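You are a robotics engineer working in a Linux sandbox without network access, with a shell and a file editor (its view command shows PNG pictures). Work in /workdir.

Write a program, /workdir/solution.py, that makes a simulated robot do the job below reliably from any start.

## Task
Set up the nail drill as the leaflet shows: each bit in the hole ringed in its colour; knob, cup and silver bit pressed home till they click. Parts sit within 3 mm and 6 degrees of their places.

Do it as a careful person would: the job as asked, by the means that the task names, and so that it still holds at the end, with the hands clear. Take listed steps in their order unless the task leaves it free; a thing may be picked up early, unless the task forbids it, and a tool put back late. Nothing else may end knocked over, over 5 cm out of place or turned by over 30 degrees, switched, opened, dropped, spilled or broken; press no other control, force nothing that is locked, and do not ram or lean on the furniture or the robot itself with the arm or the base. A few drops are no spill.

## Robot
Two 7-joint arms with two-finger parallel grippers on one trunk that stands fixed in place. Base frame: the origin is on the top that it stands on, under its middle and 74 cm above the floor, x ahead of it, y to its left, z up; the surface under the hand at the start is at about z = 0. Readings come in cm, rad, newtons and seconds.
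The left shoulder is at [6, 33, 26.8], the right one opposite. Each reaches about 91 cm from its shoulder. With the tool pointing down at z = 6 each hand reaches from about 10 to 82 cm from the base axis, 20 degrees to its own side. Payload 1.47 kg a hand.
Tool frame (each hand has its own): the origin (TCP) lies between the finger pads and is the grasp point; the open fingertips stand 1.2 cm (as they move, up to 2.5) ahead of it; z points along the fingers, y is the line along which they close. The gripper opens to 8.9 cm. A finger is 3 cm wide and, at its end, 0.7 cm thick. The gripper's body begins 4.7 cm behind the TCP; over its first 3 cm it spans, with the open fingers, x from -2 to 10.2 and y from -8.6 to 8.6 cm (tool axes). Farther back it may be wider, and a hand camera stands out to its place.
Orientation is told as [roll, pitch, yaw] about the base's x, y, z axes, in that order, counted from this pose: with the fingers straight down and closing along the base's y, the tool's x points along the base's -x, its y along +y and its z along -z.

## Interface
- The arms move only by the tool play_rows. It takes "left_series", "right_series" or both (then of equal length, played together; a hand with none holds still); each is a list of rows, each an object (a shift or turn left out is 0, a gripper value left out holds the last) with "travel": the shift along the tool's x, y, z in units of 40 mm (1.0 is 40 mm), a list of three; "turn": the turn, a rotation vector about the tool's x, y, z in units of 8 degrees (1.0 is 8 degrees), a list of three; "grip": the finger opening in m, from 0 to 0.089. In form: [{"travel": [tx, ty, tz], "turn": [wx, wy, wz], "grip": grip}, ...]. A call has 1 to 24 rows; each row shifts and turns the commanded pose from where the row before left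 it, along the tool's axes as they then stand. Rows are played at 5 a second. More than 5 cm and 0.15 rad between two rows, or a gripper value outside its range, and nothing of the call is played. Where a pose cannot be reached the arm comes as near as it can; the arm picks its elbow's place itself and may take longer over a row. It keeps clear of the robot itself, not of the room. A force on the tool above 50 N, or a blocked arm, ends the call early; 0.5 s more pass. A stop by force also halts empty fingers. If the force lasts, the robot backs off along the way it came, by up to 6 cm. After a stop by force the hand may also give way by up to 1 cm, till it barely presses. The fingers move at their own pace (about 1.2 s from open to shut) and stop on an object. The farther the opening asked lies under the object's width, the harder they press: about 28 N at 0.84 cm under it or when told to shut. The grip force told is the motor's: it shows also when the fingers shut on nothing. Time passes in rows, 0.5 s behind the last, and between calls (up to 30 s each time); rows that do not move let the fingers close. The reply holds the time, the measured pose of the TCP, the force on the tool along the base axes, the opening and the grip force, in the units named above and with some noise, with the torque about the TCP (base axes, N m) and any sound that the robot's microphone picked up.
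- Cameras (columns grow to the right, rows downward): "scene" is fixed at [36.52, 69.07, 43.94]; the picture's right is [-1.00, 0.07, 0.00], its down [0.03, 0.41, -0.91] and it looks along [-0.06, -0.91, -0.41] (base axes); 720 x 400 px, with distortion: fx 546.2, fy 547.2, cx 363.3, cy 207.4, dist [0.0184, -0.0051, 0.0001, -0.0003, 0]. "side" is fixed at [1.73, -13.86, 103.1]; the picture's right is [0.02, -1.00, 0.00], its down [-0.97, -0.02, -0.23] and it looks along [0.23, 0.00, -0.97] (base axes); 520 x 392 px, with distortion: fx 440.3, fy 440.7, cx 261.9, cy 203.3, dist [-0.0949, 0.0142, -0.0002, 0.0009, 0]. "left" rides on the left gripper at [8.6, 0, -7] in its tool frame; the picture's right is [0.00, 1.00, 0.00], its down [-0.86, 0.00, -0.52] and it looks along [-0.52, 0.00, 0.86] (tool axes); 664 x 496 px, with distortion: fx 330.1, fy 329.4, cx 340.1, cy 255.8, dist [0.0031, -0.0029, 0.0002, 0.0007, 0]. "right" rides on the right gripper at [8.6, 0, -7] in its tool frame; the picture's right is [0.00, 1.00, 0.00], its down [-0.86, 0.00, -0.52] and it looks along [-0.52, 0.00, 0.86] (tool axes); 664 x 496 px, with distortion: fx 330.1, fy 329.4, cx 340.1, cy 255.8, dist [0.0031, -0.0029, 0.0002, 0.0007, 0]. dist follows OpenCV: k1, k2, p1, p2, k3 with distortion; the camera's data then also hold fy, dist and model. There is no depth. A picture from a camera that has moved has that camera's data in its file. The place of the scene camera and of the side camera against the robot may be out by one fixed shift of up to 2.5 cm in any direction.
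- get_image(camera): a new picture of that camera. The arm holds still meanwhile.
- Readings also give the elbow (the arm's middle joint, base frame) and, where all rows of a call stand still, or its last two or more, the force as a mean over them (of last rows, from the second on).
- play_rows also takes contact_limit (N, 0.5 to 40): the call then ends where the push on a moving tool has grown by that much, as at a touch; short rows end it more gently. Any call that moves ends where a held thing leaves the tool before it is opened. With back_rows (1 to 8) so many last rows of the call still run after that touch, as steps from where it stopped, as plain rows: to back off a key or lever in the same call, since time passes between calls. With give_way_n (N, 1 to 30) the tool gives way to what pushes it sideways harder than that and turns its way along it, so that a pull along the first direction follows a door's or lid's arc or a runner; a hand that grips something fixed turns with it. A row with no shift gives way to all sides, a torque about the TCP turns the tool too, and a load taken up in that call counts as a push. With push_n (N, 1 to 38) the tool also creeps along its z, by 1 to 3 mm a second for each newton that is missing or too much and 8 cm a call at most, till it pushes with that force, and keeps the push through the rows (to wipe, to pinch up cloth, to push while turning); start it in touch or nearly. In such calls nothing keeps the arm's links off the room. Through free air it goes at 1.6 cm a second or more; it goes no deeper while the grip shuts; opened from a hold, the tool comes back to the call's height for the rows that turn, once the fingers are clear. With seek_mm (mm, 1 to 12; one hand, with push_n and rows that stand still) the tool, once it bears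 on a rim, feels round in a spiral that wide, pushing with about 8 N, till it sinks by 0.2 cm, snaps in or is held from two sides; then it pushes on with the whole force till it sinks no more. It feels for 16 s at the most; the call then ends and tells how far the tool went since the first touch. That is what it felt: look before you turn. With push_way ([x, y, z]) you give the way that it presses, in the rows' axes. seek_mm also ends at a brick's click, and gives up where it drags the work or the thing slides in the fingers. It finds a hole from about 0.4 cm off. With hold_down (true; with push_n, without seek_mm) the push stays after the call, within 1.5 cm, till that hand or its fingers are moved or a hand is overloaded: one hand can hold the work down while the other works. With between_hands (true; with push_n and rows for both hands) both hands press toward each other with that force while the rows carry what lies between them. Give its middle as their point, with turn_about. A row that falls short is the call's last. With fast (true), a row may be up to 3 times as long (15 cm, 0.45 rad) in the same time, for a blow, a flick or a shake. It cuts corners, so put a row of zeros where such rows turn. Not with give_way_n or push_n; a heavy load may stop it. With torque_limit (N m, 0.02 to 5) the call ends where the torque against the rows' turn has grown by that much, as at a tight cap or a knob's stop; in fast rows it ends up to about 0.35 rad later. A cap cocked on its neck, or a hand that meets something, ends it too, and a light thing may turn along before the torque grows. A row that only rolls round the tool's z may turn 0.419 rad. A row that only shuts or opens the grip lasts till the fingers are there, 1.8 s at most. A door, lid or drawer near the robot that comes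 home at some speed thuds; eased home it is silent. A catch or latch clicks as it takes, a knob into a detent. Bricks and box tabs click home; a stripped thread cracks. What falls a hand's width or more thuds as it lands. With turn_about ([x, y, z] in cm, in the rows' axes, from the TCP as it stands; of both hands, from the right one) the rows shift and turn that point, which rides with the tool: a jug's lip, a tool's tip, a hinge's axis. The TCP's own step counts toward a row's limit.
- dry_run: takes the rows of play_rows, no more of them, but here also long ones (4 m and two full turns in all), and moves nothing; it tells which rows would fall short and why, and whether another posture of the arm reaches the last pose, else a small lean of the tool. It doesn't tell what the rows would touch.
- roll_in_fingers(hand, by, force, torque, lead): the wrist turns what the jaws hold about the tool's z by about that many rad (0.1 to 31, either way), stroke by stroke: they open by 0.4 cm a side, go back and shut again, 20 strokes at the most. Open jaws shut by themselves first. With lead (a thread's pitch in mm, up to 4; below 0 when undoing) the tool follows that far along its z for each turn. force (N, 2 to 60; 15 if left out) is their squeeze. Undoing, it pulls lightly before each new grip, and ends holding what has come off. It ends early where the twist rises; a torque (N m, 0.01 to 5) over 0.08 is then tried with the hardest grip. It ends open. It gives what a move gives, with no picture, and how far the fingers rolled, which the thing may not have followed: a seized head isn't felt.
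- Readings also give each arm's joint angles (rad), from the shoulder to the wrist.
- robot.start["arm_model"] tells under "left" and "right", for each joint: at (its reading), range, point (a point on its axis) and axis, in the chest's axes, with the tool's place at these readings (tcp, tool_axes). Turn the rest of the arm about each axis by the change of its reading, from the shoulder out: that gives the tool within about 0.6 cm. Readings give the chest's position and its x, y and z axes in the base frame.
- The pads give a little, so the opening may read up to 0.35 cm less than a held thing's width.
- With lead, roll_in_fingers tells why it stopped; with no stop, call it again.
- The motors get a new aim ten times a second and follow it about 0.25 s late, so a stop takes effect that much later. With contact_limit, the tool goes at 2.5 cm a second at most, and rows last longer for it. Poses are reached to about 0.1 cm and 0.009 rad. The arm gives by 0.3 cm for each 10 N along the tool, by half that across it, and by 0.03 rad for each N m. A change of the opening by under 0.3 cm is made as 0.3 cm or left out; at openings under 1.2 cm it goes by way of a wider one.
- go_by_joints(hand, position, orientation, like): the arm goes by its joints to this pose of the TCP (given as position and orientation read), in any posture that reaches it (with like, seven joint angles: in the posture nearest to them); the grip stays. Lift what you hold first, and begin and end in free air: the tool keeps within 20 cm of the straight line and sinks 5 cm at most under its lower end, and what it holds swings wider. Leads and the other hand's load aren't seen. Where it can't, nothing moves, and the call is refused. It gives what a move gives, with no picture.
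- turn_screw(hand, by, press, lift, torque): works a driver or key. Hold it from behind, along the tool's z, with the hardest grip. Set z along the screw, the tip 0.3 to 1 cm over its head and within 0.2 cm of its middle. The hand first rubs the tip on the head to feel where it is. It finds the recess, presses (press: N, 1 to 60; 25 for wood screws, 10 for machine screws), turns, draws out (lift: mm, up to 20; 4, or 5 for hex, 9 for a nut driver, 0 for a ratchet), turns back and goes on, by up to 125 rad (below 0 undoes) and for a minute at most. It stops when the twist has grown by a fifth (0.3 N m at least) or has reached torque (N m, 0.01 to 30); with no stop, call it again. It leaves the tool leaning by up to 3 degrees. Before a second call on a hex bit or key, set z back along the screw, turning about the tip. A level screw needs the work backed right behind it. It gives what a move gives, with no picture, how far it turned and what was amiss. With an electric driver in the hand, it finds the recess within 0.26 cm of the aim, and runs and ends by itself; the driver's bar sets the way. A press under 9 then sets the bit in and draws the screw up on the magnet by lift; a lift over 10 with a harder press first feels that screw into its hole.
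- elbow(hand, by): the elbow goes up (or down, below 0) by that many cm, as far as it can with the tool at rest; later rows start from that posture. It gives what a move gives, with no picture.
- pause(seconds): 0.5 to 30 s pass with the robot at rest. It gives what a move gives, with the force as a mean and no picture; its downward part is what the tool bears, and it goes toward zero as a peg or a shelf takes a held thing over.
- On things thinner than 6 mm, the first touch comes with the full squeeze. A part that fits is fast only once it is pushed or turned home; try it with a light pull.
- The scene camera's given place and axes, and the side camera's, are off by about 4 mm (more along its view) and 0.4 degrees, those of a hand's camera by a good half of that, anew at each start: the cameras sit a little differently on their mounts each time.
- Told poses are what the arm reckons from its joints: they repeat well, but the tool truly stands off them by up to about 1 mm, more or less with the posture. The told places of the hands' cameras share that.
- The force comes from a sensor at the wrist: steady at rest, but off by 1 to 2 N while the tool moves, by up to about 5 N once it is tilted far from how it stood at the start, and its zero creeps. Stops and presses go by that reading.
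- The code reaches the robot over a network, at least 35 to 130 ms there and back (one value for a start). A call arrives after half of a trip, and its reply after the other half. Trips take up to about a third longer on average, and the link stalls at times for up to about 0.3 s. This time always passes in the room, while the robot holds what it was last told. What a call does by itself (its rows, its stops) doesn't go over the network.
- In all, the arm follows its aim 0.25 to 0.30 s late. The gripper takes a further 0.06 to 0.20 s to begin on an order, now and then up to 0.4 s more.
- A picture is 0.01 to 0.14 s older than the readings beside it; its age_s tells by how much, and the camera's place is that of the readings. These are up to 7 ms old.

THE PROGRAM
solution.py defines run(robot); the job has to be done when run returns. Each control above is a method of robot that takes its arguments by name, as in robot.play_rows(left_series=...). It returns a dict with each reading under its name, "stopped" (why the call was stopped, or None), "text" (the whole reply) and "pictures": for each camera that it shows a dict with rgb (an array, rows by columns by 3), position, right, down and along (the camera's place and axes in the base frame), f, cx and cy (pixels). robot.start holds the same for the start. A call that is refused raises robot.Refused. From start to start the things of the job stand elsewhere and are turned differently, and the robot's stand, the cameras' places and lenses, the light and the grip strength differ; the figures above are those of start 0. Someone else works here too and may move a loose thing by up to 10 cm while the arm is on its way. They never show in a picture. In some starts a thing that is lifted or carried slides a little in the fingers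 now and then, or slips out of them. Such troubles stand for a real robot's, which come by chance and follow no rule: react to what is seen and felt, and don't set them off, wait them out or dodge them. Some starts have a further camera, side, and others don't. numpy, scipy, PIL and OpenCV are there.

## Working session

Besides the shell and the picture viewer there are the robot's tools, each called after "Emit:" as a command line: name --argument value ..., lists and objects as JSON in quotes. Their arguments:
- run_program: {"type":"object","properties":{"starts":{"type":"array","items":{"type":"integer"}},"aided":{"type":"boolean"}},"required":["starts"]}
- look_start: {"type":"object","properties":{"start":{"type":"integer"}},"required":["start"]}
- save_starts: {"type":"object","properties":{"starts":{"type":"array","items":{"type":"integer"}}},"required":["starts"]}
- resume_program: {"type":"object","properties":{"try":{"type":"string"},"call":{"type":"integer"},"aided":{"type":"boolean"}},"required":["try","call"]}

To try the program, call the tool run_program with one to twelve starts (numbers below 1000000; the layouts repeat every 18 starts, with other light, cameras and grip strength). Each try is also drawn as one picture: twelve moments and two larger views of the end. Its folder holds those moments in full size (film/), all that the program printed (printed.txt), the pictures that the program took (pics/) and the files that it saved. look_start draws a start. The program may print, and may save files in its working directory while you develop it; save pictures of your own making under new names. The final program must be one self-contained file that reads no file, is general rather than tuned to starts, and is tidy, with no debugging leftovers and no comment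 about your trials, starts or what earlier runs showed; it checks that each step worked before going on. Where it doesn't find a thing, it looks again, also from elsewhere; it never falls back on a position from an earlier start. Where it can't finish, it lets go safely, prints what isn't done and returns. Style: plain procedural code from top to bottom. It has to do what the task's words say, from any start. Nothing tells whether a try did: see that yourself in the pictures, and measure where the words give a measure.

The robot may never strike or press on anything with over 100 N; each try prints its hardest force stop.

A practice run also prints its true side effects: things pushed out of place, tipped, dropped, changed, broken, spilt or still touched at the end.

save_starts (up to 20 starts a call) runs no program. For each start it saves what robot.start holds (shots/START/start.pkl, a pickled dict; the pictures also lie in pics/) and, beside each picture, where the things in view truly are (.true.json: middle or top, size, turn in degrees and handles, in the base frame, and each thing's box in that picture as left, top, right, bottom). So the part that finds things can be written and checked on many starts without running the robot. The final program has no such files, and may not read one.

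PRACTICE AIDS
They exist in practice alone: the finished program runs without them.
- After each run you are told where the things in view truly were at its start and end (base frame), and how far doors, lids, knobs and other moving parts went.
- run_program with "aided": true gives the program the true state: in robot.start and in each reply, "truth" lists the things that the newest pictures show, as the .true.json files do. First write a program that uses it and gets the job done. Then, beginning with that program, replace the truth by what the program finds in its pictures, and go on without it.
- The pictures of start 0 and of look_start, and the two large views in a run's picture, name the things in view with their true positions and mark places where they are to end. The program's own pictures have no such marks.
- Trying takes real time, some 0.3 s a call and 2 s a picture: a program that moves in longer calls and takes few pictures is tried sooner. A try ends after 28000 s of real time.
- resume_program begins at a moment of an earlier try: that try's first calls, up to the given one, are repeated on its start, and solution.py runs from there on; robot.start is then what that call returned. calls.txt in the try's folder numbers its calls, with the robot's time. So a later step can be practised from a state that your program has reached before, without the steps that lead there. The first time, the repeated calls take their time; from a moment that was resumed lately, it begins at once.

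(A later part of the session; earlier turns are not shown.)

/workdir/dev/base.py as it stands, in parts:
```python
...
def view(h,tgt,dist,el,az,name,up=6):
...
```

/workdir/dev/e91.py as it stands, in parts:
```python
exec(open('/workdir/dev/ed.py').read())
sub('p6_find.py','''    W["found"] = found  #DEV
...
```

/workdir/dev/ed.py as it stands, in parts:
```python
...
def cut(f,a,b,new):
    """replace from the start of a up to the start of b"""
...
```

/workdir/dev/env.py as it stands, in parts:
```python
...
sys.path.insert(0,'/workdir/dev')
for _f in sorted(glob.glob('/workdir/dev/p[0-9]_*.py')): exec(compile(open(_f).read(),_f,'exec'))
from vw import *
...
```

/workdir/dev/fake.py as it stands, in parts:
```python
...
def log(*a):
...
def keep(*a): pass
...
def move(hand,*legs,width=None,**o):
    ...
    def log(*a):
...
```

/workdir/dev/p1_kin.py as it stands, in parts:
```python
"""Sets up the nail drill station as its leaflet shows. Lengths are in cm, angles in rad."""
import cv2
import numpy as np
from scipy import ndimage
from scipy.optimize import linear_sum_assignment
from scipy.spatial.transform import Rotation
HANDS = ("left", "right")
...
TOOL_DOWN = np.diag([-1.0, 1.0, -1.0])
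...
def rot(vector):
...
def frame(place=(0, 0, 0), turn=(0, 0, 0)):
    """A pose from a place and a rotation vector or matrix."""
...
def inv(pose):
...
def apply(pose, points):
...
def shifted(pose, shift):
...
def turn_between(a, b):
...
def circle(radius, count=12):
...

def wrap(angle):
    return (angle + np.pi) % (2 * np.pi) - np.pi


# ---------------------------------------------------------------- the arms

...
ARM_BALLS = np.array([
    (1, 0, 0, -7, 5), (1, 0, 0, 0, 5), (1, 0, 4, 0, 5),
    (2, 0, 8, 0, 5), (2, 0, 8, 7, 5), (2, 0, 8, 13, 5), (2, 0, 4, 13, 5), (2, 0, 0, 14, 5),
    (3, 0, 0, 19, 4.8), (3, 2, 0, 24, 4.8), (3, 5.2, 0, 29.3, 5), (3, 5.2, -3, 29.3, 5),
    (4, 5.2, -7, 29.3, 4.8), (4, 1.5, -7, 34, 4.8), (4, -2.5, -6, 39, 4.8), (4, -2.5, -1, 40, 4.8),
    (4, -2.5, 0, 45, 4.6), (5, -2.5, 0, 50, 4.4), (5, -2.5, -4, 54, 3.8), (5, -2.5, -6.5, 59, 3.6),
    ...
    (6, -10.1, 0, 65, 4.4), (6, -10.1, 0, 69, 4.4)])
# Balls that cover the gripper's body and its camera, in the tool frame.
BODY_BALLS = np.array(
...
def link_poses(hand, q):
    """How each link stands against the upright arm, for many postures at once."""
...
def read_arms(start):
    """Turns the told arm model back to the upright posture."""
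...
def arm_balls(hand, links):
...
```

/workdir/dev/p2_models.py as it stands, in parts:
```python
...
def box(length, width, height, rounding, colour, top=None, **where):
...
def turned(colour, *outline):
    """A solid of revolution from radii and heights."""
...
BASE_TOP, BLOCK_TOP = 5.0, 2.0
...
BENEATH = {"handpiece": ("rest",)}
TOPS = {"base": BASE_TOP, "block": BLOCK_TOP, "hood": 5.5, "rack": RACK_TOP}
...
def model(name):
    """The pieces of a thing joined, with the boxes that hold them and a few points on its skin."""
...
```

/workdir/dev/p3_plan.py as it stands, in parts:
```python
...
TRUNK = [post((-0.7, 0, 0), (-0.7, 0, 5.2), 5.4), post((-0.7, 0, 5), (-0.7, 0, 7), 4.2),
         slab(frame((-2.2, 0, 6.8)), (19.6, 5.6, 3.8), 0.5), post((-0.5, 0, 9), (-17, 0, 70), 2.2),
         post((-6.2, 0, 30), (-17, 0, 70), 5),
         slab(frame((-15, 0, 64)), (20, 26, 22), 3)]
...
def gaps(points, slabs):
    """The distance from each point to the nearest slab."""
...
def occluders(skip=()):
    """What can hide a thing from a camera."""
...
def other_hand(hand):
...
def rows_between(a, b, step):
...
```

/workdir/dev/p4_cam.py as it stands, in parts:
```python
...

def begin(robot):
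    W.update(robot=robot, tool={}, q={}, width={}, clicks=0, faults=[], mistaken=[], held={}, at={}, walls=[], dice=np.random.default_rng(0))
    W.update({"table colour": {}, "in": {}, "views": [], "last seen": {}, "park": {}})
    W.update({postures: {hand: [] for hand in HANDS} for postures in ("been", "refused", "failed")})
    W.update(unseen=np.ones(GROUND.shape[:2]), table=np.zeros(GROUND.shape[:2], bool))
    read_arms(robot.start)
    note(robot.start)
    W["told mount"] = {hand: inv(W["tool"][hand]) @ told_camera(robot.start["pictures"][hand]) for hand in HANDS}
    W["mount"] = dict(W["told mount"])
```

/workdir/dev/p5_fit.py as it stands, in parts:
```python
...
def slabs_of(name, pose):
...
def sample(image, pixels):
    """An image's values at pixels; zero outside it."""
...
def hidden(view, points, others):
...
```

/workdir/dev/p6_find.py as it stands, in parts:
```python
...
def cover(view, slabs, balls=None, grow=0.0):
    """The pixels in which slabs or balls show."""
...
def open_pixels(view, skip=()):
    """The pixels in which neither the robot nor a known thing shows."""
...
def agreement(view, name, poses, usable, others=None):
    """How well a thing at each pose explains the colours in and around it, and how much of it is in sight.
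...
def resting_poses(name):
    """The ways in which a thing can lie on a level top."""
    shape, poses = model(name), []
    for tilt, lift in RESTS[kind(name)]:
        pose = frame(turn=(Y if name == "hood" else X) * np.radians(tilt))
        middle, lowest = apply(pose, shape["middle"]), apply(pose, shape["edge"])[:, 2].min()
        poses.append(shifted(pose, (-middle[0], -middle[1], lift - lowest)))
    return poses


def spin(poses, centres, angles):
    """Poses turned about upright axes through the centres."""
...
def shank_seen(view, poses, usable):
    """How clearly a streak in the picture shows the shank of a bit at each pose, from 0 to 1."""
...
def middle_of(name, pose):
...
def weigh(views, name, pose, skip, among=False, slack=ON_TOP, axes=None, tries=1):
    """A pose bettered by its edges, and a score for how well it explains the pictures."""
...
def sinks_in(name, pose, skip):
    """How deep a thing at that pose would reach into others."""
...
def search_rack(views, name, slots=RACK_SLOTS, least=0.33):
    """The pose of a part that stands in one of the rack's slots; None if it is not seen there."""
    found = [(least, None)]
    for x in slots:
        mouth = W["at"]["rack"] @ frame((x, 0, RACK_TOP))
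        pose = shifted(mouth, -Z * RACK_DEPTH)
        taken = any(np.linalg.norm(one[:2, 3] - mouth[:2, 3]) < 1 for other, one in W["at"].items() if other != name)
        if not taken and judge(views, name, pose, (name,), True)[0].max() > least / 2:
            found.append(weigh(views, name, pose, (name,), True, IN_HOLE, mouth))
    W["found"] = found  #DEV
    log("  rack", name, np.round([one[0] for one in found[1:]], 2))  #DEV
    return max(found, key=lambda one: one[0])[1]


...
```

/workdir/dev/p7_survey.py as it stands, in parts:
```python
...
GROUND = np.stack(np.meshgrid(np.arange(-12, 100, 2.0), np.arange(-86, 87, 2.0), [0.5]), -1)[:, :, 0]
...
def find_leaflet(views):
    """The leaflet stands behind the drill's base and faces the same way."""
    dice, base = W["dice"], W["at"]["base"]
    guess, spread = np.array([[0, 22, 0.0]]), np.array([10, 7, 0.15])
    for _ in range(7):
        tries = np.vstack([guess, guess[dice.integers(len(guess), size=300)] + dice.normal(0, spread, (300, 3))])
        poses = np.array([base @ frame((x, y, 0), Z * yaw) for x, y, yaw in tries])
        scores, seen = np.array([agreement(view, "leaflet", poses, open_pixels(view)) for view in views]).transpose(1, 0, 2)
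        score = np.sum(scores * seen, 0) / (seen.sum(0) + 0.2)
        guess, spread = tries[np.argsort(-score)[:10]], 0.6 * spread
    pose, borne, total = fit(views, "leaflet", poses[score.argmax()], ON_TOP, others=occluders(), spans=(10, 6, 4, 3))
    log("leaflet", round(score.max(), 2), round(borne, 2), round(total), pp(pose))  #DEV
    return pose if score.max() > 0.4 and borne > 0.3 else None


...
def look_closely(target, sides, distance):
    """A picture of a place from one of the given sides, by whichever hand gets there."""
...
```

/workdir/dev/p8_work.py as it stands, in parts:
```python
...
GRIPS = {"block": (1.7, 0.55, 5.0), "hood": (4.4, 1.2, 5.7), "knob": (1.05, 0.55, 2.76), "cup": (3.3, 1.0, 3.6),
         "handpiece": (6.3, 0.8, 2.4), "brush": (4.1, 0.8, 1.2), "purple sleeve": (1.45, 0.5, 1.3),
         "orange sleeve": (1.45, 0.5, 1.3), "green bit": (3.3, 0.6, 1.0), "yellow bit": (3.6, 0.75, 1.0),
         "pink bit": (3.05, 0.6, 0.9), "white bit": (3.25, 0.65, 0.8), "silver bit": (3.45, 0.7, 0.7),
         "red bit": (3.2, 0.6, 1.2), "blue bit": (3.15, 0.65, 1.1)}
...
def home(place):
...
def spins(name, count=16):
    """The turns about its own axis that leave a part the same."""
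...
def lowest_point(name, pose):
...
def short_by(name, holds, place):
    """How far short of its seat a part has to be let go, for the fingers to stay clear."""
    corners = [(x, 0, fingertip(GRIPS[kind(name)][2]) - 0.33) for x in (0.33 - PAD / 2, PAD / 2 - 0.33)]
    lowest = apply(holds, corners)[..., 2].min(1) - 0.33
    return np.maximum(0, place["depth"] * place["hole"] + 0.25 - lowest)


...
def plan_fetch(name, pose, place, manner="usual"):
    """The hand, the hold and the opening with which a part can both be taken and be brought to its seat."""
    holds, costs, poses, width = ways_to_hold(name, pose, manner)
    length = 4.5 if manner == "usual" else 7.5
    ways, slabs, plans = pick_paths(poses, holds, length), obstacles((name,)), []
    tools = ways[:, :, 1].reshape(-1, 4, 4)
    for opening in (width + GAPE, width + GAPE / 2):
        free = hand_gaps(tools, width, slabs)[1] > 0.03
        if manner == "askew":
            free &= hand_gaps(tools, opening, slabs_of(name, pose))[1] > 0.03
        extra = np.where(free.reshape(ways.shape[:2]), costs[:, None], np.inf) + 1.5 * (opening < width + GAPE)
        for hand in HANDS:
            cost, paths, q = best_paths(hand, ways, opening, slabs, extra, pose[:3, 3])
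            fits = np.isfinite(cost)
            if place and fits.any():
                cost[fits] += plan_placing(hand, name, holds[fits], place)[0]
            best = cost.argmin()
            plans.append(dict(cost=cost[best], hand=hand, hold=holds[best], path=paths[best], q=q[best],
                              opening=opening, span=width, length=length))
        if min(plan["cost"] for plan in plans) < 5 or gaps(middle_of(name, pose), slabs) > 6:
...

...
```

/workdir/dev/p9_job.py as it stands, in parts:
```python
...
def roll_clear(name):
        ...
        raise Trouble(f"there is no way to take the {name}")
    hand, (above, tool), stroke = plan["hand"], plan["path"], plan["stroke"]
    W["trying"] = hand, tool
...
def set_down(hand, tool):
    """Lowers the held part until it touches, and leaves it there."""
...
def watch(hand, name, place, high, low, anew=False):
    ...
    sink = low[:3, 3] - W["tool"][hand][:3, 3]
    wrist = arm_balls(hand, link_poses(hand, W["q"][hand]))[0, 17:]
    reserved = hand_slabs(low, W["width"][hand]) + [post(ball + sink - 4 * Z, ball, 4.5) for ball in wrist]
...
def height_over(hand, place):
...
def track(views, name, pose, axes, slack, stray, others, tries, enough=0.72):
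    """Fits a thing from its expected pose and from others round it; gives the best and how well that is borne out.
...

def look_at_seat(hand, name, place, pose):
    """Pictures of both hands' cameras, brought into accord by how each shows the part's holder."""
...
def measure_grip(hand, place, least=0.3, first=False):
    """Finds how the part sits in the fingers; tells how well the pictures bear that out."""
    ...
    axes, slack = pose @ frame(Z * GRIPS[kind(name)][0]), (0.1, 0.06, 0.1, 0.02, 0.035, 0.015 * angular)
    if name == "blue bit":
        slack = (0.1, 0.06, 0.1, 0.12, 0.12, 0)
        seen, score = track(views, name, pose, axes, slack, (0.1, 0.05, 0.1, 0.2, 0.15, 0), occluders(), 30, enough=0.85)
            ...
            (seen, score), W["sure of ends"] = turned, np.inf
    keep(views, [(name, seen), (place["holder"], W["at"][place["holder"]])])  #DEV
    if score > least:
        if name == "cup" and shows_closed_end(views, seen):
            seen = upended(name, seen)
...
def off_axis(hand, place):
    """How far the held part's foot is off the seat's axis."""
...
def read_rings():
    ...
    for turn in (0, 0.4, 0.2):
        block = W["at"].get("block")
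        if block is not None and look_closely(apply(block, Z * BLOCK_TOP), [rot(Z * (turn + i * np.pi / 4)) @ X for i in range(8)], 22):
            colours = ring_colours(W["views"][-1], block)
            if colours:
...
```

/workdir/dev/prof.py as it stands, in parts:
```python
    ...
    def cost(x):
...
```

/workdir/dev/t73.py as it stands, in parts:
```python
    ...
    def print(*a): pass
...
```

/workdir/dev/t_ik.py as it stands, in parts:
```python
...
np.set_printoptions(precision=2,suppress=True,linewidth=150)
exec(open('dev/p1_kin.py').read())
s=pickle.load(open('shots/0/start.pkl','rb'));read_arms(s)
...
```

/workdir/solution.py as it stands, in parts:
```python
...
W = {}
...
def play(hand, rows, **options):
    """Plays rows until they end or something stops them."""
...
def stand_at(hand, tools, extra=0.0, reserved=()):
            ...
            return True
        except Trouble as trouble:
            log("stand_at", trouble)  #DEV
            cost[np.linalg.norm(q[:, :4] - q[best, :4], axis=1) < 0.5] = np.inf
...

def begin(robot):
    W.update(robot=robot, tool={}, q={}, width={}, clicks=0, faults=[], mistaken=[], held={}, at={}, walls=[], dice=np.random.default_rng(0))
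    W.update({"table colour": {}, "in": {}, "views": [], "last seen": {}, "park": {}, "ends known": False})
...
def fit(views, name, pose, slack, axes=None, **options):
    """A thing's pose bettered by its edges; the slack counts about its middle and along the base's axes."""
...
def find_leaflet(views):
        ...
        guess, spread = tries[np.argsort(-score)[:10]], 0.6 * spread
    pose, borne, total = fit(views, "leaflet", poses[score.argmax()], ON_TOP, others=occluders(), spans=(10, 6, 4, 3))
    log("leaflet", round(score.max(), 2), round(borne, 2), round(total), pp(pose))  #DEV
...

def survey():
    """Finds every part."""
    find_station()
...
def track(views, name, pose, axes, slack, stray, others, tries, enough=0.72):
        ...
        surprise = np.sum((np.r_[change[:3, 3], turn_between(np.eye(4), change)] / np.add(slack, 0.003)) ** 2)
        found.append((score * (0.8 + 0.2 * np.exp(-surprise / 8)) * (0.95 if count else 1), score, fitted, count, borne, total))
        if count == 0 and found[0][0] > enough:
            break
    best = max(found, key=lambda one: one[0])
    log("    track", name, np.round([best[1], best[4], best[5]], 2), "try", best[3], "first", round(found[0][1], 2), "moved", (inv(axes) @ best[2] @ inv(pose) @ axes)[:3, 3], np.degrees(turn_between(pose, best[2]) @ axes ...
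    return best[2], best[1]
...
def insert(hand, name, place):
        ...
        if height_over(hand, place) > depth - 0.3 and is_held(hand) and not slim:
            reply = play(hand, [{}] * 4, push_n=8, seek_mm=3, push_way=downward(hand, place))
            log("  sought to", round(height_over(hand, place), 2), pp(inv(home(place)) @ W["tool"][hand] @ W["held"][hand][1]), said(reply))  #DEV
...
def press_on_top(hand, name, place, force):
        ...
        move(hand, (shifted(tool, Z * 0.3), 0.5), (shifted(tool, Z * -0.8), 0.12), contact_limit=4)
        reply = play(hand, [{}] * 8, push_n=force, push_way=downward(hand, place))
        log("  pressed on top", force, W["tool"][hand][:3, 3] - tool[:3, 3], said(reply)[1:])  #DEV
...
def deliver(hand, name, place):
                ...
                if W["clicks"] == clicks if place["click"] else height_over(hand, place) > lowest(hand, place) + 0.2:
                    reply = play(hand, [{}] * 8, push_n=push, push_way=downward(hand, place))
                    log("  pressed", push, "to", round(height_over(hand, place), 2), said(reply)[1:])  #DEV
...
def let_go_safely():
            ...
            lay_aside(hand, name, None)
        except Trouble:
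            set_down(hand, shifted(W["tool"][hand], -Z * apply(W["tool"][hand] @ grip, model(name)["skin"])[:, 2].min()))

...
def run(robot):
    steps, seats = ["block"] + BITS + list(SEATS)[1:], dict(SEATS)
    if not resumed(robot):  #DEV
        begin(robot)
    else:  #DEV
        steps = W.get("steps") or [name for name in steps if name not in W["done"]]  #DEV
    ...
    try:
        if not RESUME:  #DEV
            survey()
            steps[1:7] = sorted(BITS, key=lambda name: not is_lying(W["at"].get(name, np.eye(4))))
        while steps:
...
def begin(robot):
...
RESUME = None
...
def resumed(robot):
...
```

```bash
cd /workdir && grep -l Traceback runs/0{2[5-9],3}*/log.txt 2>/dev/null; grep -c "REFUSED play" runs/0{2[5-9],3}*/log.txt | grep -v ":0"; cat > dev/final.py <<'E'
import glob, sys
s=''.join(open(f).read() for f in sorted(glob.glob('/workdir/dev/p[0-9]_*.py')))
def sub(a,b,c=1):
    global s
    assert s.count(a)==c,(s.count(a),a); s=s.replace(a,b)
sub('''    if not resumed(robot):  #DEV
        begin(robot)
''','''    begin(robot)
''')
sub('''        if not RESUME:  #DEV
            survey()
            steps[1:7]''','''        survey()
        steps[1:7]''')
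s=''.join(l for l in s.splitlines(True) if '#DEV' not in l)
sub('score, fitted, count, borne, total))','score, fitted))')
sub('''    best = max(found, key=lambda one: one[0])
    return best[2], best[1]''','''    _, score, fitted = max(found, key=lambda one: one[0])
    return fitted, score''')
sub('            reply = play(hand, [{}] * 4, push_n=8','            play(hand, [{}] * 4, push_n=8')
sub('        reply = play(hand, [{}] * 8, push_n=force','        play(hand, [{}] * 8, push_n=force')
sub('                    reply = play(hand, [{}] * 8, push_n=push','                    play(hand, [{}] * 8, push_n=push')
sub('''        except Trouble as trouble:
            cost[''','''        except Trouble:
            cost[''')
sub('pose, borne, total = fit(views, "leaflet"','pose, borne, _ = fit(views, "leaflet"')
open(sys.argv[1] if sys.argv[1:] else '/workdir/solution.py','w').write(s)
E
python dev/final.py /workdir/dev/clean.py && python -m pyflakes dev/clean.py; wc dev/clean.py; awk 'length>128{print FILENAME":"NR": "length}' dev/clean.py | wc -l;  awk 'length>120' dev/clean.py | wc -l; grep -n 'W\["found"\]\|W\["borne"\]\|log(\|keep(' dev/clean.py; python - <<'E'
import re
s=open('/workdir/dev/clean.py').read()
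for n in re.findall(r'^def (\w+)',s,re.M)+re.findall(r'^([A-Z_]+) =',s,re.M):
    if len(re.findall(r'\b'+n+r'\b',s))<2: print('unused',n)
print(sorted(set(re.findall(r'W(?:\[|\.get\(|\.pop\(|\.setdefault\()"([^"]+)"',s))))
E
```

```text
  2348  15931 122470 dev/clean.py
15
41
960:        logs = np.log(cv2.GaussianBlur(view["rgb"].astype(np.float32), (0, 0), 0.7) + 3)
968:        logs -= W["table colour"].get(view["hand"], np.log(np.float32([126, 80, 46])))
unused wrap
unused run
['arm', 'at', 'been', 'clicks', 'dice', 'failed', 'faults', 'held', 'in', 'last seen', 'missed at', 'mistaken', 'models', 'mount', 'park', 'q', 'refused', 'robot', 'score', 'span', 'sure of ends', 'table', 'table colour', 'told mount', 'tool', 'trying', 'unseen', 'views', 'walls', 'width']
python3.13: No module named pyflakes
```

```bash
cd /workdir && cat > dev/lint.py <<'E'
import ast, sys, builtins, symtable
src=open(sys.argv[1]).read(); tree=ast.parse(src)
top={n.id for st in tree.body if not isinstance(st,(ast.FunctionDef,ast.ClassDef)) for n in ast.walk(st) if isinstance(n,ast.Name) and isinstance(n.ctx,ast.Store)}
top|={st.name for st in tree.body if isinstance(st,(ast.FunctionDef,ast.ClassDef))}
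top|={(a.asname or a.name) for st in tree.body if isinstance(st,(ast.Import,ast.ImportFrom)) for a in st.names}
def walk(t):
    for s in t.get_symbols():
        if s.is_global() and s.is_referenced() and s.get_name() not in top and not hasattr(builtins,s.get_name()): print('undefined',t.get_name(),s.get_name())
    for c in t.get_children(): walk(c)
walk(symtable.symtable(src,'x','exec'))
funcs={st.name for st in tree.body if isinstance(st,ast.FunctionDef)}
for f in tree.body:
    if isinstance(f,ast.FunctionDef):
        st={n.id for n in ast.walk(f) if isinstance(n,ast.Name) and isinstance(n.ctx,ast.Store)}|{a.arg for n in ast.walk(f) if isinstance(n,ast.arguments) for a in n.args}
        ld={n.id for n in ast.walk(f) if isinstance(n,ast.Name) and isinstance(n.ctx,ast.Load)}
        if st-ld-{'_'}: print('unused in',f.name,st-ld-{'_'})
        if st&funcs: print('shadows in',f.name,st&funcs)
E
python dev/lint.py dev/clean.py; for f in dev/p[0-9]_*.py; do awk -v f=$(basename $f) 'length>120 && !/#DEV/{print f":"FNR":"$0}' $f; done
```

```text
shadows in begin {'postures'}
shadows in resting_poses {'lowest'}
shadows in short_by {'lowest'}
unused in roll_clear {'above'}
shadows in measure_grip {'turned'}
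p2_models.py:14:    profile = [(-min(core), 0, ""), (rounding, 0, colour), (rounding, height, colour), (-min(core), height, top or colour)]
p2_models.py:47:    "finger": [box(2.92, 3.6, 0.2, 0.27, "dark", at=(0, -1.9, 0)), box(3.15, 3.8, 0.49, 0.33, "dark", at=(0, -1.9, 0.2)),
p2_models.py:73:    "brush": [turned("magenta", (0.53, 0), (0.6, 0.17), (0.6, 4.58), (0.5, 4.72)), turned("brass", (0.48, 4.72), (0.57, 6.2))],
p2_models.py:97:RESTS.update({"red bit": [(90, 0), (81, 0)], "blue bit": [(82.5, 0)], "brush": [(90, 0)], "cup": [(90, 0), (0, 0), (180, 0)],
p3_plan.py:41:    for name, pose in list(W["at"].items()) + [(name, W["tool"][hand] @ grip) for hand, (name, grip) in W["held"].items()]:
p3_plan.py:153:    costs[index], found[index] = cost + (0.2 if hand in W["held"] else 0.06) * np.linalg.norm(q - W["q"][hand], axis=1), q
p3_plan.py:177:            poses[:, :3, 3] = (1 - share) * tools[0, :3, 3] + share * tools[1, :3, 3] + dice.normal(0, lane / 2 + 2, (count, 3))
p4_cam.py:99:    W.update(robot=robot, tool={}, q={}, width={}, clicks=0, faults=[], mistaken=[], held={}, at={}, walls=[], dice=np.random.default_rng(0))
p6_find.py:68:    return np.clip((step - 0.08) / 0.15, 0, 1) / (1 + (((bright - 0.1) / 0.25) ** 2 + ((red + blue - 0.12) / 0.12) ** 2) ** 2)
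p6_find.py:86:        balls = [arm_balls(hand, link_poses(hand, view["q"][hand]))[0] for hand in (view["hand"], other_hand(view["hand"]))]
p6_find.py:87:        arms = cover(view, TRUNK, (np.vstack([balls[0][:17], balls[1]]), np.r_[ARM_BALLS[:17, 4], ARM_BALLS[:, 4]] + 0.5), 0.2)
p6_find.py:135:        weight = facing * sample(view["no arm"], pixels) * ~hidden(view, apply(poses[0], shape["centre"][faces]), others)
p6_find.py:213:        poses = shifted(spin(poses, apply(poses, [shape["middle"]])[:, 0], noise[:, 2] * turn), noise * (shift, shift, 0))
p6_find.py:253:        weight = sample(open_pixels(view, ("handpiece", "rest")), pixels) * ~hidden(view, strips, slabs_of("handpiece", handpiece))
p6_find.py:288:        score *= 0.78 + 0.4 * max(shank_seen(view, pose[None], open_pixels(view, skip + ("base", "block") * among))[0] for view in best)
p6_find.py:333:    return gaps(middle_of(name, pose) * (1, 1, 0) + middle_of(top, W["at"][top]) * Z, slabs_of(top, W["at"][top])[:1]) < 0.3
p6_find.py:338:    slabs = occluders(skip + ("leaflet", "hood", "rest") + tuple(part for part, holder in W["in"].items() if holder == name))
p6_find.py:400:            and lost[2] > W["at"][top][2, 3] + TOPS[top] - 1 and gaps(lost * (1, 1, 0), slabs_of(top, W["at"][top])) < 12]
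p6_find.py:404:                if all(one != name or np.linalg.norm(spot - middle_of(name, pose)) > 2.5 for one, spot in W["mistaken"]):
p6_find.py:405:                    score, pose = weigh(views, name, pose, skip, bool(top), tries=4 if np.isfinite(radius) or name in BENEATH else 1)
p6_find.py:406:                    found.append((score - 0.08 * bool(top) - 0.12 * (lost is not None and sinks_in(name, pose, skip) > 0.4), pose))
p7_survey.py:35:        scores, seen = np.array([agreement(view, "leaflet", poses, open_pixels(view)) for view in views]).transpose(1, 0, 2)
p8_work.py:64:    tools = [frame(middle, rot(Z * (np.arctan2(pose[1, 2], pose[0, 2]) + side)) @ TOOL_DOWN) for side in (-np.pi / 2, np.pi / 2)]
p8_work.py:70:    """Tool poses in a part's own frame, what each costs, the poses of the part that they apply to, and its width in them.
p8_work.py:137:    return np.stack([shifted(tools, length * np.where(aslant, -tools[..., :3, 2], poses[0, :3, 2] if upright else Z)), tools], 2)
p8_work.py:187:    """The hand, the way down onto a lying part's top and the stroke by which it is rolled to where there is more room."""
p8_work.py:197:                room = [gaps(skin + shift + 0.5 * Z, beside or slabs).clip(0, 4).mean() for shift in (0 * way, stroke / 2)]
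p8_work.py:205:        plans.append(dict(cost=cost.min(), hand=hand, path=ways[cost.argmin()], q=q[cost.argmin()], stroke=strokes[cost.argmin()]))
p8_work.py:215:        kinds = {is_lying(rest): rest for rest in resting_poses(name)[::-1] if lowest_point(name, rest) < 0.1 and rest[2, 2] > -0.7}
p8_work.py:216:        rests = sorted((rest @ roll for rest in kinds.values() for roll in spins(name, 72)), key=lambda rest: (rest @ hold)[2, 2])
p8_work.py:233:        tools = shifted(poses @ hold, Z * np.clip(np.max(balls[:, 3] - apply(rest @ hold, balls[:, :3])[:, 2]), 0.15, 0.6))
p9_job.py:75:        play(hand, [{}] * 2 + rows_between(W["tool"][hand], shifted(W["tool"][hand], stroke), 0.25) + [{}] * 2, push_n=4)
p9_job.py:114:    reply = move(hand, (shifted(tool, Z * 0.6), 0.5), (shifted(tool, Z * -0.4 * touch), 0.12 if touch else 0.2), contact_limit=5)
p9_job.py:216:        colour, seen = np.array([agreement(view, name, fitted[None], 0 * open_pixels(view), others) for view in views])[..., 0].T
p9_job.py:220:        found.append((score * (0.8 + 0.2 * np.exp(-surprise / 8)) * (0.95 if count else 1), score, fitted, count, borne, total))
p9_job.py:278:        seen, score = track(views, name, pose, axes, slack, (0.1, 0.05, 0.1, 0.2, 0.15, 0), occluders(), 30, enough=0.85)
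p9_job.py:280:        seen, score = track(views, name, pose, axes, slack, (0.3, 0.15, 0.4, 0.06, 0.1, 0.03 * angular), occluders(), 12)
p9_job.py:288:        turned = max((track(views, name, turn @ seen, turn @ axes, np.multiply(slack, 4), (0.3, 0.05, 0.3, 0, 0.1, 0), occluders(), 7)
p9_job.py:306:    return np.linalg.norm(apply(inv(home(place)) @ W["tool"][hand] @ W["held"][hand][1], [0 * Z, Z])[:, :2], axis=1).max()
p9_job.py:394:            if measure_grip(hand, place, 0.45) <= 0.45 or off_axis(hand, place) < 0.4 and height_over(hand, place) < depth - 0.2:
p9_job.py:515:        if block is not None and look_closely(apply(block, Z * BLOCK_TOP), [rot(Z * (turn + i * np.pi / 4)) @ X for i in range(8)], 22):
p9_job.py:531:            set_down(hand, shifted(W["tool"][hand], -Z * apply(W["tool"][hand] @ grip, model(name)["skin"])[:, 2].min()))
```

```bash
cd /workdir && cat > dev/e92.py <<'E'
exec(open('/workdir/dev/ed.py').read())
sub('p1_kin.py','''"""Sets up the nail drill station as its leaflet shows. Lengths are in cm, angles in rad."""''',
'''"""Sets up the nail drill station as its leaflet shows. Lengths are in cm, angles in rad.

The hands' cameras find the parts by colour and measure them by their edges. One hand brings each part over its
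seat while the other watches from a second side; the part is lowered by feel, pressed home, and measured again.
"""''')
sub('p1_kin.py','''W = {}
''','''# All that is known about the robot and the table; begin() tells its entries.
W = {}
''')
sub('p1_kin.py','''def wrap(angle):
    return (angle + np.pi) % (2 * np.pi) - np.pi


''','')
sub('p2_models.py','''    profile = [(-min(core), 0, ""), (rounding, 0, colour), (rounding, height, colour), (-min(core), height, top or colour)]
''','''    profile = [(-min(core), 0, ""), (rounding, 0, colour),
               (rounding, height, colour), (-min(core), height, top or colour)]
''')
sub('p2_models.py','''at=(0, -1.9, 0)), box(3.15''','''at=(0, -1.9, 0)),
               box(3.15''')
sub('p2_models.py','''(0.5, 4.72)), turned("brass"''','''(0.5, 4.72)),
              turned("brass"''')
sub('p2_models.py','''"brush": [(90, 0)], "cup": [(90, 0), (0, 0), (180, 0)],
              "handpiece"''','''"brush": [(90, 0)],
              "cup": [(90, 0), (0, 0), (180, 0)], "handpiece"''')
sub('p3_plan.py','''    for name, pose in list(W["at"].items()) + [(name, W["tool"][hand] @ grip) for hand, (name, grip) in W["held"].items()]:
''','''    loads = [(name, W["tool"][hand] @ grip) for hand, (name, grip) in W["held"].items()]
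    for name, pose in list(W["at"].items()) + loads:
''')
sub('p3_plan.py','''    costs[index], found[index] = cost + (0.2 if hand in W["held"] else 0.06) * np.linalg.norm(q - W["q"][hand], axis=1), q
''','''    costs[index] = cost + (0.2 if hand in W["held"] else 0.06) * np.linalg.norm(q - W["q"][hand], axis=1)
    found[index] = q
''')
sub('p3_plan.py','''            poses[:, :3, 3] = (1 - share) * tools[0, :3, 3] + share * tools[1, :3, 3] + dice.normal(0, lane / 2 + 2, (count, 3))
''','''            poses[:, :3, 3] = (1 - share) * tools[0, :3, 3] + share * tools[1, :3, 3]
            poses[:, :3, 3] += dice.normal(0, lane / 2 + 2, (count, 3))
''')
cut('p4_cam.py','def begin(robot):','    read_arms(robot.start)','''def begin(robot):
    """Sets out what is known at the start."""
    W.update({
        "robot": robot, "dice": np.random.default_rng(0), "clicks": 0, "faults": [],
        "tool": {}, "q": {}, "width": {},  # each hand's pose, joint angles and opening
        "held": {},  # each loaded hand's part and that part's pose in the tool frame
        "at": {}, "in": {},  # each known thing's pose, and the holder that it sits in
        "last seen": {},  # where a thing was before it fell, was laid aside or went missing
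        "mistaken": [],  # where a part seemed to be but could not be taken
        "walls": [], "views": [], "table colour": {},
        "table": np.zeros(GROUND.shape[:2], bool),  # where on the ground grid the table has been seen
        "unseen": np.ones(GROUND.shape[:2]),  # how likely a part is to have been overlooked there
        "park": {},  # the posture in which each arm waits
        "been": {hand: [] for hand in HANDS},  # postures that have been passed
        "refused": {hand: [] for hand in HANDS},  # postures that an arm would not take
        "failed": {hand: [] for hand in HANDS}})  # tool poses that have failed on the present part
''')
sub('p6_find.py','''    return np.clip((step - 0.08) / 0.15, 0, 1) / (1 + (((bright - 0.1) / 0.25) ** 2 + ((red + blue - 0.12) / 0.12) ** 2) ** 2)
''','''    off = ((bright - 0.1) / 0.25) ** 2 + ((red + blue - 0.12) / 0.12) ** 2
    return np.clip((step - 0.08) / 0.15, 0, 1) / (1 + off ** 2)
''')
sub('p6_find.py','''        balls = [arm_balls(hand, link_poses(hand, view["q"][hand]))[0] for hand in (view["hand"], other_hand(view["hand"]))]
        arms = cover(view, TRUNK, (np.vstack([balls[0][:17], balls[1]]), np.r_[ARM_BALLS[:17, 4], ARM_BALLS[:, 4]] + 0.5), 0.2)
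        view["no arm"] = view["free"] * ~arms
''','''        own, other = (arm_balls(hand, link_poses(hand, view["q"][hand]))[0]
                      for hand in (view["hand"], other_hand(view["hand"])))
        balls = np.vstack([own[:WRIST_BALL], other]), np.r_[ARM_BALLS[:WRIST_BALL, 4], ARM_BALLS[:, 4]] + 0.5
        view["no arm"] = view["free"] * ~cover(view, TRUNK, balls, 0.2)
''')
sub('p1_kin.py','''# Balls that cover the gripper's body''','''WRIST_BALL = 17  # the first of them that belongs to the wrist
# Balls that cover the gripper's body''')
sub('p9_job.py','[0, 17:]','[0, WRIST_BALL:]')
sub('p6_find.py','''        weight = facing * sample(view["no arm"], pixels) * ~hidden(view, apply(poses[0], shape["centre"][faces]), others)
''','''        behind = hidden(view, apply(poses[0], shape["centre"][faces]), others)
        weight = facing * sample(view["no arm"], pixels) * ~behind
''')
sub('p6_find.py','''        poses = shifted(spin(poses, apply(poses, [shape["middle"]])[:, 0], noise[:, 2] * turn), noise * (shift, shift, 0))
''','''        poses = spin(poses, apply(poses, [shape["middle"]])[:, 0], noise[:, 2] * turn)
        poses = shifted(poses, noise * (shift, shift, 0))
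''')
sub('p6_find.py','''        weight = sample(open_pixels(view, ("handpiece", "rest")), pixels) * ~hidden(view, strips, slabs_of("handpiece", handpiece))
''','''        behind = hidden(view, strips, slabs_of("handpiece", handpiece))
        weight = sample(open_pixels(view, ("handpiece", "rest")), pixels) * ~behind
''')
sub('p6_find.py','''        score *= 0.78 + 0.4 * max(shank_seen(view, pose[None], open_pixels(view, skip + ("base", "block") * among))[0] for view in best)
''','''        beneath = skip + ("base", "block") * among
        score *= 0.78 + 0.4 * max(shank_seen(view, pose[None], open_pixels(view, beneath))[0] for view in best)
''')
sub('p6_find.py','''    return gaps(middle_of(name, pose) * (1, 1, 0) + middle_of(top, W["at"][top]) * Z, slabs_of(top, W["at"][top])[:1]) < 0.3
''','''    beneath = middle_of(name, pose) * (1, 1, 0) + middle_of(top, W["at"][top]) * Z
    return gaps(beneath, slabs_of(top, W["at"][top])[:1]) < 0.3
''')
sub('p6_find.py','''    slabs = occluders(skip + ("leaflet", "hood", "rest") + tuple(part for part, holder in W["in"].items() if holder == name))
''','''    contents = tuple(part for part, holder in W["in"].items() if holder == name)
    slabs = occluders(skip + ("leaflet", "hood", "rest") + contents)
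''')
sub('p6_find.py','''            and lost[2] > W["at"][top][2, 3] + TOPS[top] - 1 and gaps(lost * (1, 1, 0), slabs_of(top, W["at"][top])) < 12]
''','''            and lost[2] > W["at"][top][2, 3] + TOPS[top] - 1
            and gaps(lost * (1, 1, 0), slabs_of(top, W["at"][top])) < 12]
    mistaken = [spot for one, spot in W["mistaken"] if one == name]
    tries = 4 if np.isfinite(radius) or name in BENEATH else 1
''')
cut('p6_find.py','''                if all(one != name or''','''    W["found"] = found  #DEV
    W["score"]''','''                if all(np.linalg.norm(spot - middle_of(name, pose)) > 2.5 for spot in mistaken):
                    score, pose = weigh(views, name, pose, skip, bool(top), tries=tries)
                    overlaps = lost is not None and sinks_in(name, pose, skip) > 0.4
                    found.append((score - 0.08 * bool(top) - 0.12 * overlaps, pose))
''')
sub('p6_find.py','''        middle, lowest = apply(pose, shape["middle"]), apply(pose, shape["edge"])[:, 2].min()
        poses.append(shifted(pose, (-middle[0], -middle[1], lift - lowest)))''','''        middle = apply(pose, shape["middle"])
        poses.append(shifted(pose, (-middle[0], -middle[1], lift - lowest_point(name, pose))))''')
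sub('p7_survey.py','''        scores, seen = np.array([agreement(view, "leaflet", poses, open_pixels(view)) for view in views]).transpose(1, 0, 2)
''','''        scores, seen = np.stack([agreement(view, "leaflet", poses, open_pixels(view)) for view in views], 1)
''')
sub('p7_survey.py','pose, borne, total = fit(views, "leaflet"','pose, borne, _ = fit(views, "leaflet"')
sub('p7_survey.py',' round(total),','')
sub('p8_work.py','''    tools = [frame(middle, rot(Z * (np.arctan2(pose[1, 2], pose[0, 2]) + side)) @ TOOL_DOWN) for side in (-np.pi / 2, np.pi / 2)]
''','''    heading = np.arctan2(pose[1, 2], pose[0, 2])
    tools = [frame(middle, rot(Z * (heading + side)) @ TOOL_DOWN) for side in (-np.pi / 2, np.pi / 2)]
''')
sub('p8_work.py','''"""Tool poses in a part's own frame, what each costs, the poses of the part that they apply to, and its width in them.''','''"""Tool poses in a part's own frame, what each costs, the part's poses that they apply to, and its width in them.''')
sub('p8_work.py','''    return np.stack([shifted(tools, length * np.where(aslant, -tools[..., :3, 2], poses[0, :3, 2] if upright else Z)), tools], 2)
''','''    back = np.where(aslant, -tools[..., :3, 2], poses[0, :3, 2] if upright else Z)
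    return np.stack([shifted(tools, length * back), tools], 2)
''')
sub('p8_work.py','''    lowest = apply(holds, corners)[..., 2].min(1) - 0.33
    return np.maximum(0, place["depth"] * place["hole"] + 0.25 - lowest)''','''    tips = apply(holds, corners)[..., 2].min(1) - 0.33
    return np.maximum(0, place["depth"] * place["hole"] + 0.25 - tips)''')
sub('p8_work.py','''"""The hand, the way down onto a lying part's top and the stroke by which it is rolled to where there is more room."""''','''"""The hand, the way down onto a lying part's top and the stroke that rolls it to where there is more room."""''')
sub('p8_work.py','''                room = [gaps(skin + shift + 0.5 * Z, beside or slabs).clip(0, 4).mean() for shift in (0 * way, stroke / 2)]
''','''                room = [gaps(skin + share * stroke + 0.5 * Z, beside or slabs).clip(0, 4).mean() for share in (0, 0.5)]
''')
sub('p8_work.py','''        plans.append(dict(cost=cost.min(), hand=hand, path=ways[cost.argmin()], q=q[cost.argmin()], stroke=strokes[cost.argmin()]))
''','''        best = cost.argmin()
        plans.append(dict(cost=cost[best], hand=hand, path=ways[best], q=q[best], stroke=strokes[best]))
''')
sub('p8_work.py','''for rest in resting_poses(name)[::-1] if lowest_point(name, rest) < 0.1 and rest[2, 2] > -0.7}''','''for rest in resting_poses(name)[::-1]
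                 if lowest_point(name, rest) < 0.1 and rest[2, 2] > -0.7}''')
sub('p8_work.py','''for roll in spins(name, 72)), key=lambda''','''for roll in spins(name, 72)),
                       key=lambda''')
sub('p8_work.py','''        tools = shifted(poses @ hold, Z * np.clip(np.max(balls[:, 3] - apply(rest @ hold, balls[:, :3])[:, 2]), 0.15, 0.6))
''','''        below = np.max(balls[:, 3] - apply(rest @ hold, balls[:, :3])[:, 2])
        tools = shifted(poses @ hold, Z * np.clip(below, 0.15, 0.6))
''')
sub('p9_job.py','''    hand, (above, tool), stroke = plan["hand"], plan["path"], plan["stroke"]''','''    hand, tool, stroke = plan["hand"], plan["path"][1], plan["stroke"]''')
sub('p9_job.py','''        play(hand, [{}] * 2 + rows_between(W["tool"][hand], shifted(W["tool"][hand], stroke), 0.25) + [{}] * 2, push_n=4)
''','''        rows = rows_between(W["tool"][hand], shifted(W["tool"][hand], stroke), 0.25)
        play(hand, [{}] * 2 + rows + [{}] * 2, push_n=4)
''')
sub('p9_job.py','''    reply = move(hand, (shifted(tool, Z * 0.6), 0.5), (shifted(tool, Z * -0.4 * touch), 0.12 if touch else 0.2), contact_limit=5)
''','''    last_leg = (shifted(tool, Z * -0.4), 0.12) if touch else (tool, 0.2)
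    reply = move(hand, (shifted(tool, Z * 0.6), 0.5), last_leg, contact_limit=5)
''')
sub('p9_job.py','''        colour, seen = np.array([agreement(view, name, fitted[None], 0 * open_pixels(view), others) for view in views])[..., 0].T
''','''        colour, seen = np.hstack([agreement(view, name, fitted[None], 0 * open_pixels(view), others) for view in views])
''')
sub('p9_job.py','score, fitted, count, borne, total))','score, fitted))')
cut('p9_job.py','''    best = max(found, key=lambda one: one[0])
    log("    track"''','''def look_at_seat''','''    _, score, fitted = max(found, key=lambda one: one[0])
    log("    track", name, round(score, 2), "of", len(found), "first", round(found[0][1], 2), "moved", (inv(axes) @ fitted @ inv(pose) @ axes)[:3, 3], np.degrees(turn_between(pose, fitted) @ axes[:3, :3]))  #DEV
    return fitted, score


''')
cut('p9_job.py','''    if name == "blue bit":
        slack =''','''    keep(views, [(name, seen), (place["holder"], W["at"][place["holder"]])])  #DEV
    if score > least:
        if name == "cup"''','''    stray, tries, enough = (0.3, 0.15, 0.4, 0.06, 0.1, 0.03 * angular), 12, 0.72
    if name == "blue bit":
        slack, stray, tries, enough = (0.1, 0.06, 0.1, 0.12, 0.12, 0), (0.1, 0.05, 0.1, 0.2, 0.15, 0), 30, 0.85
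    seen, score = track(views, name, pose, axes, slack, stray, occluders(), tries, enough)
    if score < 0.42:
        wide = track(views, name, pose, axes, slack, (0.7, 0.15, 0.8, 0.15, 0.45, 0.03 * angular), occluders(), 40)
        if wide[1] > max(0.45, score + 0.13):
            seen, score = wide
    if first and name in W["last seen"] and not angular:
        pivot = apply(seen, Z * GRIPS[name][0]) if name.endswith("bit") else middle_of(name, seen)
        turns = [frame(pivot, W["tool"][hand][:3, 1] * np.pi * i / 8) @ frame(-pivot) for i in range(1, 16)]
        slack, stray = np.multiply(slack, 4), (0.3, 0.05, 0.3, 0, 0.1, 0)
        tumbled = max((track(views, name, turn @ seen, turn @ axes, slack, stray, occluders(), 7) for turn in turns),
                      key=lambda one: one[1])
        log("  tumbled", round(score, 2), round(tumbled[1], 2), round(tumbled[0][:3, 2] @ seen[:3, 2], 2))  #DEV
        if tumbled[1] > max(0.45, score + 0.05):
            (seen, score), W["sure of ends"] = tumbled, np.inf
''')
sub('p9_job.py','''    return np.linalg.norm(apply(inv(home(place)) @ W["tool"][hand] @ W["held"][hand][1], [0 * Z, Z])[:, :2], axis=1).max()
''','''    foot = apply(inv(home(place)) @ W["tool"][hand] @ W["held"][hand][1], [0 * Z, Z])
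    return np.linalg.norm(foot[:, :2], axis=1).max()
''')
sub('p9_job.py','''            if measure_grip(hand, place, 0.45) <= 0.45 or off_axis(hand, place) < 0.4 and height_over(hand, place) < depth - 0.2:
''','''            hidden_in_seat = measure_grip(hand, place, 0.45) <= 0.45
            if hidden_in_seat or off_axis(hand, place) < 0.4 and height_over(hand, place) < depth - 0.2:
''')
sub('p9_job.py','''        block = W["at"].get("block")
        if block is not None and look_closely(apply(block, Z * BLOCK_TOP), [rot(Z * (turn + i * np.pi / 4)) @ X for i in range(8)], 22):
''','''        block, sides = W["at"].get("block"), circle(1, 8) @ rot(Z * turn).T
        if block is not None and look_closely(apply(block, Z * BLOCK_TOP), sides, 22):
''')
sub('p9_job.py','''            set_down(hand, shifted(W["tool"][hand], -Z * apply(W["tool"][hand] @ grip, model(name)["skin"])[:, 2].min()))
''','''            set_down(hand, shifted(W["tool"][hand], -Z * lowest_point(name, W["tool"][hand] @ grip)))
''')
sub('final.py','''sub('score, fitted, count, borne, total))','score, fitted))')
sub(\'\'\'    best = max(found, key=lambda one: one[0])
    return best[2], best[1]\'\'\',\'\'\'    _, score, fitted = max(found, key=lambda one: one[0])
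    return fitted, score\'\'\')
''','')
sub('final.py','''sub('pose, borne, total = fit(views, "leaflet"','pose, borne, _ = fit(views, "leaflet"')
''','')
E
python dev/e92.py && python dev/final.py /workdir/dev/clean.py && python dev/lint.py dev/clean.py;  awk 'length>120' dev/clean.py; grep -n "wrap(" dev/*.py | cut -c1-80 | head -5; cat dev/fake.py | head -60
```

```text
dev/e92.py:12:sub('p1_kin.py','''def wrap(angle):
exec(open('/workdir/dev/env.py').read())
VERB=[0]
def log(*a):
    if VERB[0]: print(*a)
def keep(*a): pass
def checkpoint(): pass
COUNT=dict(swing=0)
TOP=[0,0]
def swing(hand,goal):
    if hand in W['held']:
        P=tool_poses(hand,sweep(W['q'][hand],goal))[:,:3,3]; TOP[0]=max(TOP[0],P[:,2].max()); TOP[1]+=np.linalg.norm(np.diff(P,axis=0),axis=1).sum()
    W['q'][hand]=goal; W['tool'][hand]=tool_poses(hand,goal)[0]; COUNT['swing']+=1; return True
def move(hand,*legs,width=None,**o):
    for goal,_ in legs:
        if o.get('contact_limit') in (7,4) and hand in W['held']:
            n,g=W['held'][hand]; floor=0 if o['contact_limit']==4 else home(SEATS2[n])[2,3]
            goal=shifted(goal,Z*max(0,floor-lowest_point(n,goal@g)))
        q,ok=solve(hand,goal[None],W['q'][hand][None],12)
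        if not ok[0]: print('   !! move not reached',hand)
        W['q'][hand]=q[0]; W['tool'][hand]=goal.copy()
    if width is not None: W['width'][hand]=width
    return dict(stopped=None,text='click')
def set_width(hand,w):
    W['width'][hand]=w if w>0 else W['span']
    return dict(stopped=None,text='')
def resumed(r): return None
def play(hand,rows,**o):
    W['clicks']+='push_n' in o
    return dict(stopped=None,text='click')
def look(hand): return None
def locate(n,d): return W["at"].setdefault(n,W.get("was")) is not None
_forget=forget
def forget(n,p): W["was"]=W["at"].get(n); _forget(n,p)
def look_closely(*a): W["views"]=[None]; return True
def review(view,wanted): W['wanted']=wanted
def measure_grip(hand,place,least=0,first=0): return 1
def look_at_seat(*a): return []
def track(views,name,pose,*a): return pose,1
def load(f):
    W['refused']={h:[] for h in HANDS}
    W.update(pickle.load(open(f,'rb')),views=[])
_route=route
def route(hand,goal,*a):
    t=time.time();w=_route(hand,goal,*a)
    if w is None and VERB[0]:
        sl=obstacles(W["held"].get(hand, ())[:1]);e=np.array([W['q'][hand],goal])
        print('   noroute',hand,e.round(2).tolist(),'room',free_room(hand,e,sl),'arm',arm_room(hand,e,sl),pp(W['tool'][hand]),'->',pp(tool_poses(hand,goal)[0]),round(time.time()-t,1))
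        pickle.dump(({k:v for k,v in W.items() if k not in('robot','models','views')},hand,goal),open('/tmp/noroute.pkl','wb'))
        if VERB[0]>1: sys.exit()
    return w
def job(steps):
    for n,p in steps:
        t=time.time();COUNT['swing']=0;TOP[:]=0,0
        try: set_in(n,p)
        except Trouble as e:
            print('FAIL',e);W['held'].clear();W['at'][n]=home(p);W['in'][n]=p['holder']
            for h in HANDS: swing(h,W['park'][h])
        log('time',n,round(time.time()-t,1),COUNT)
def brief(steps):
    global log,print
```

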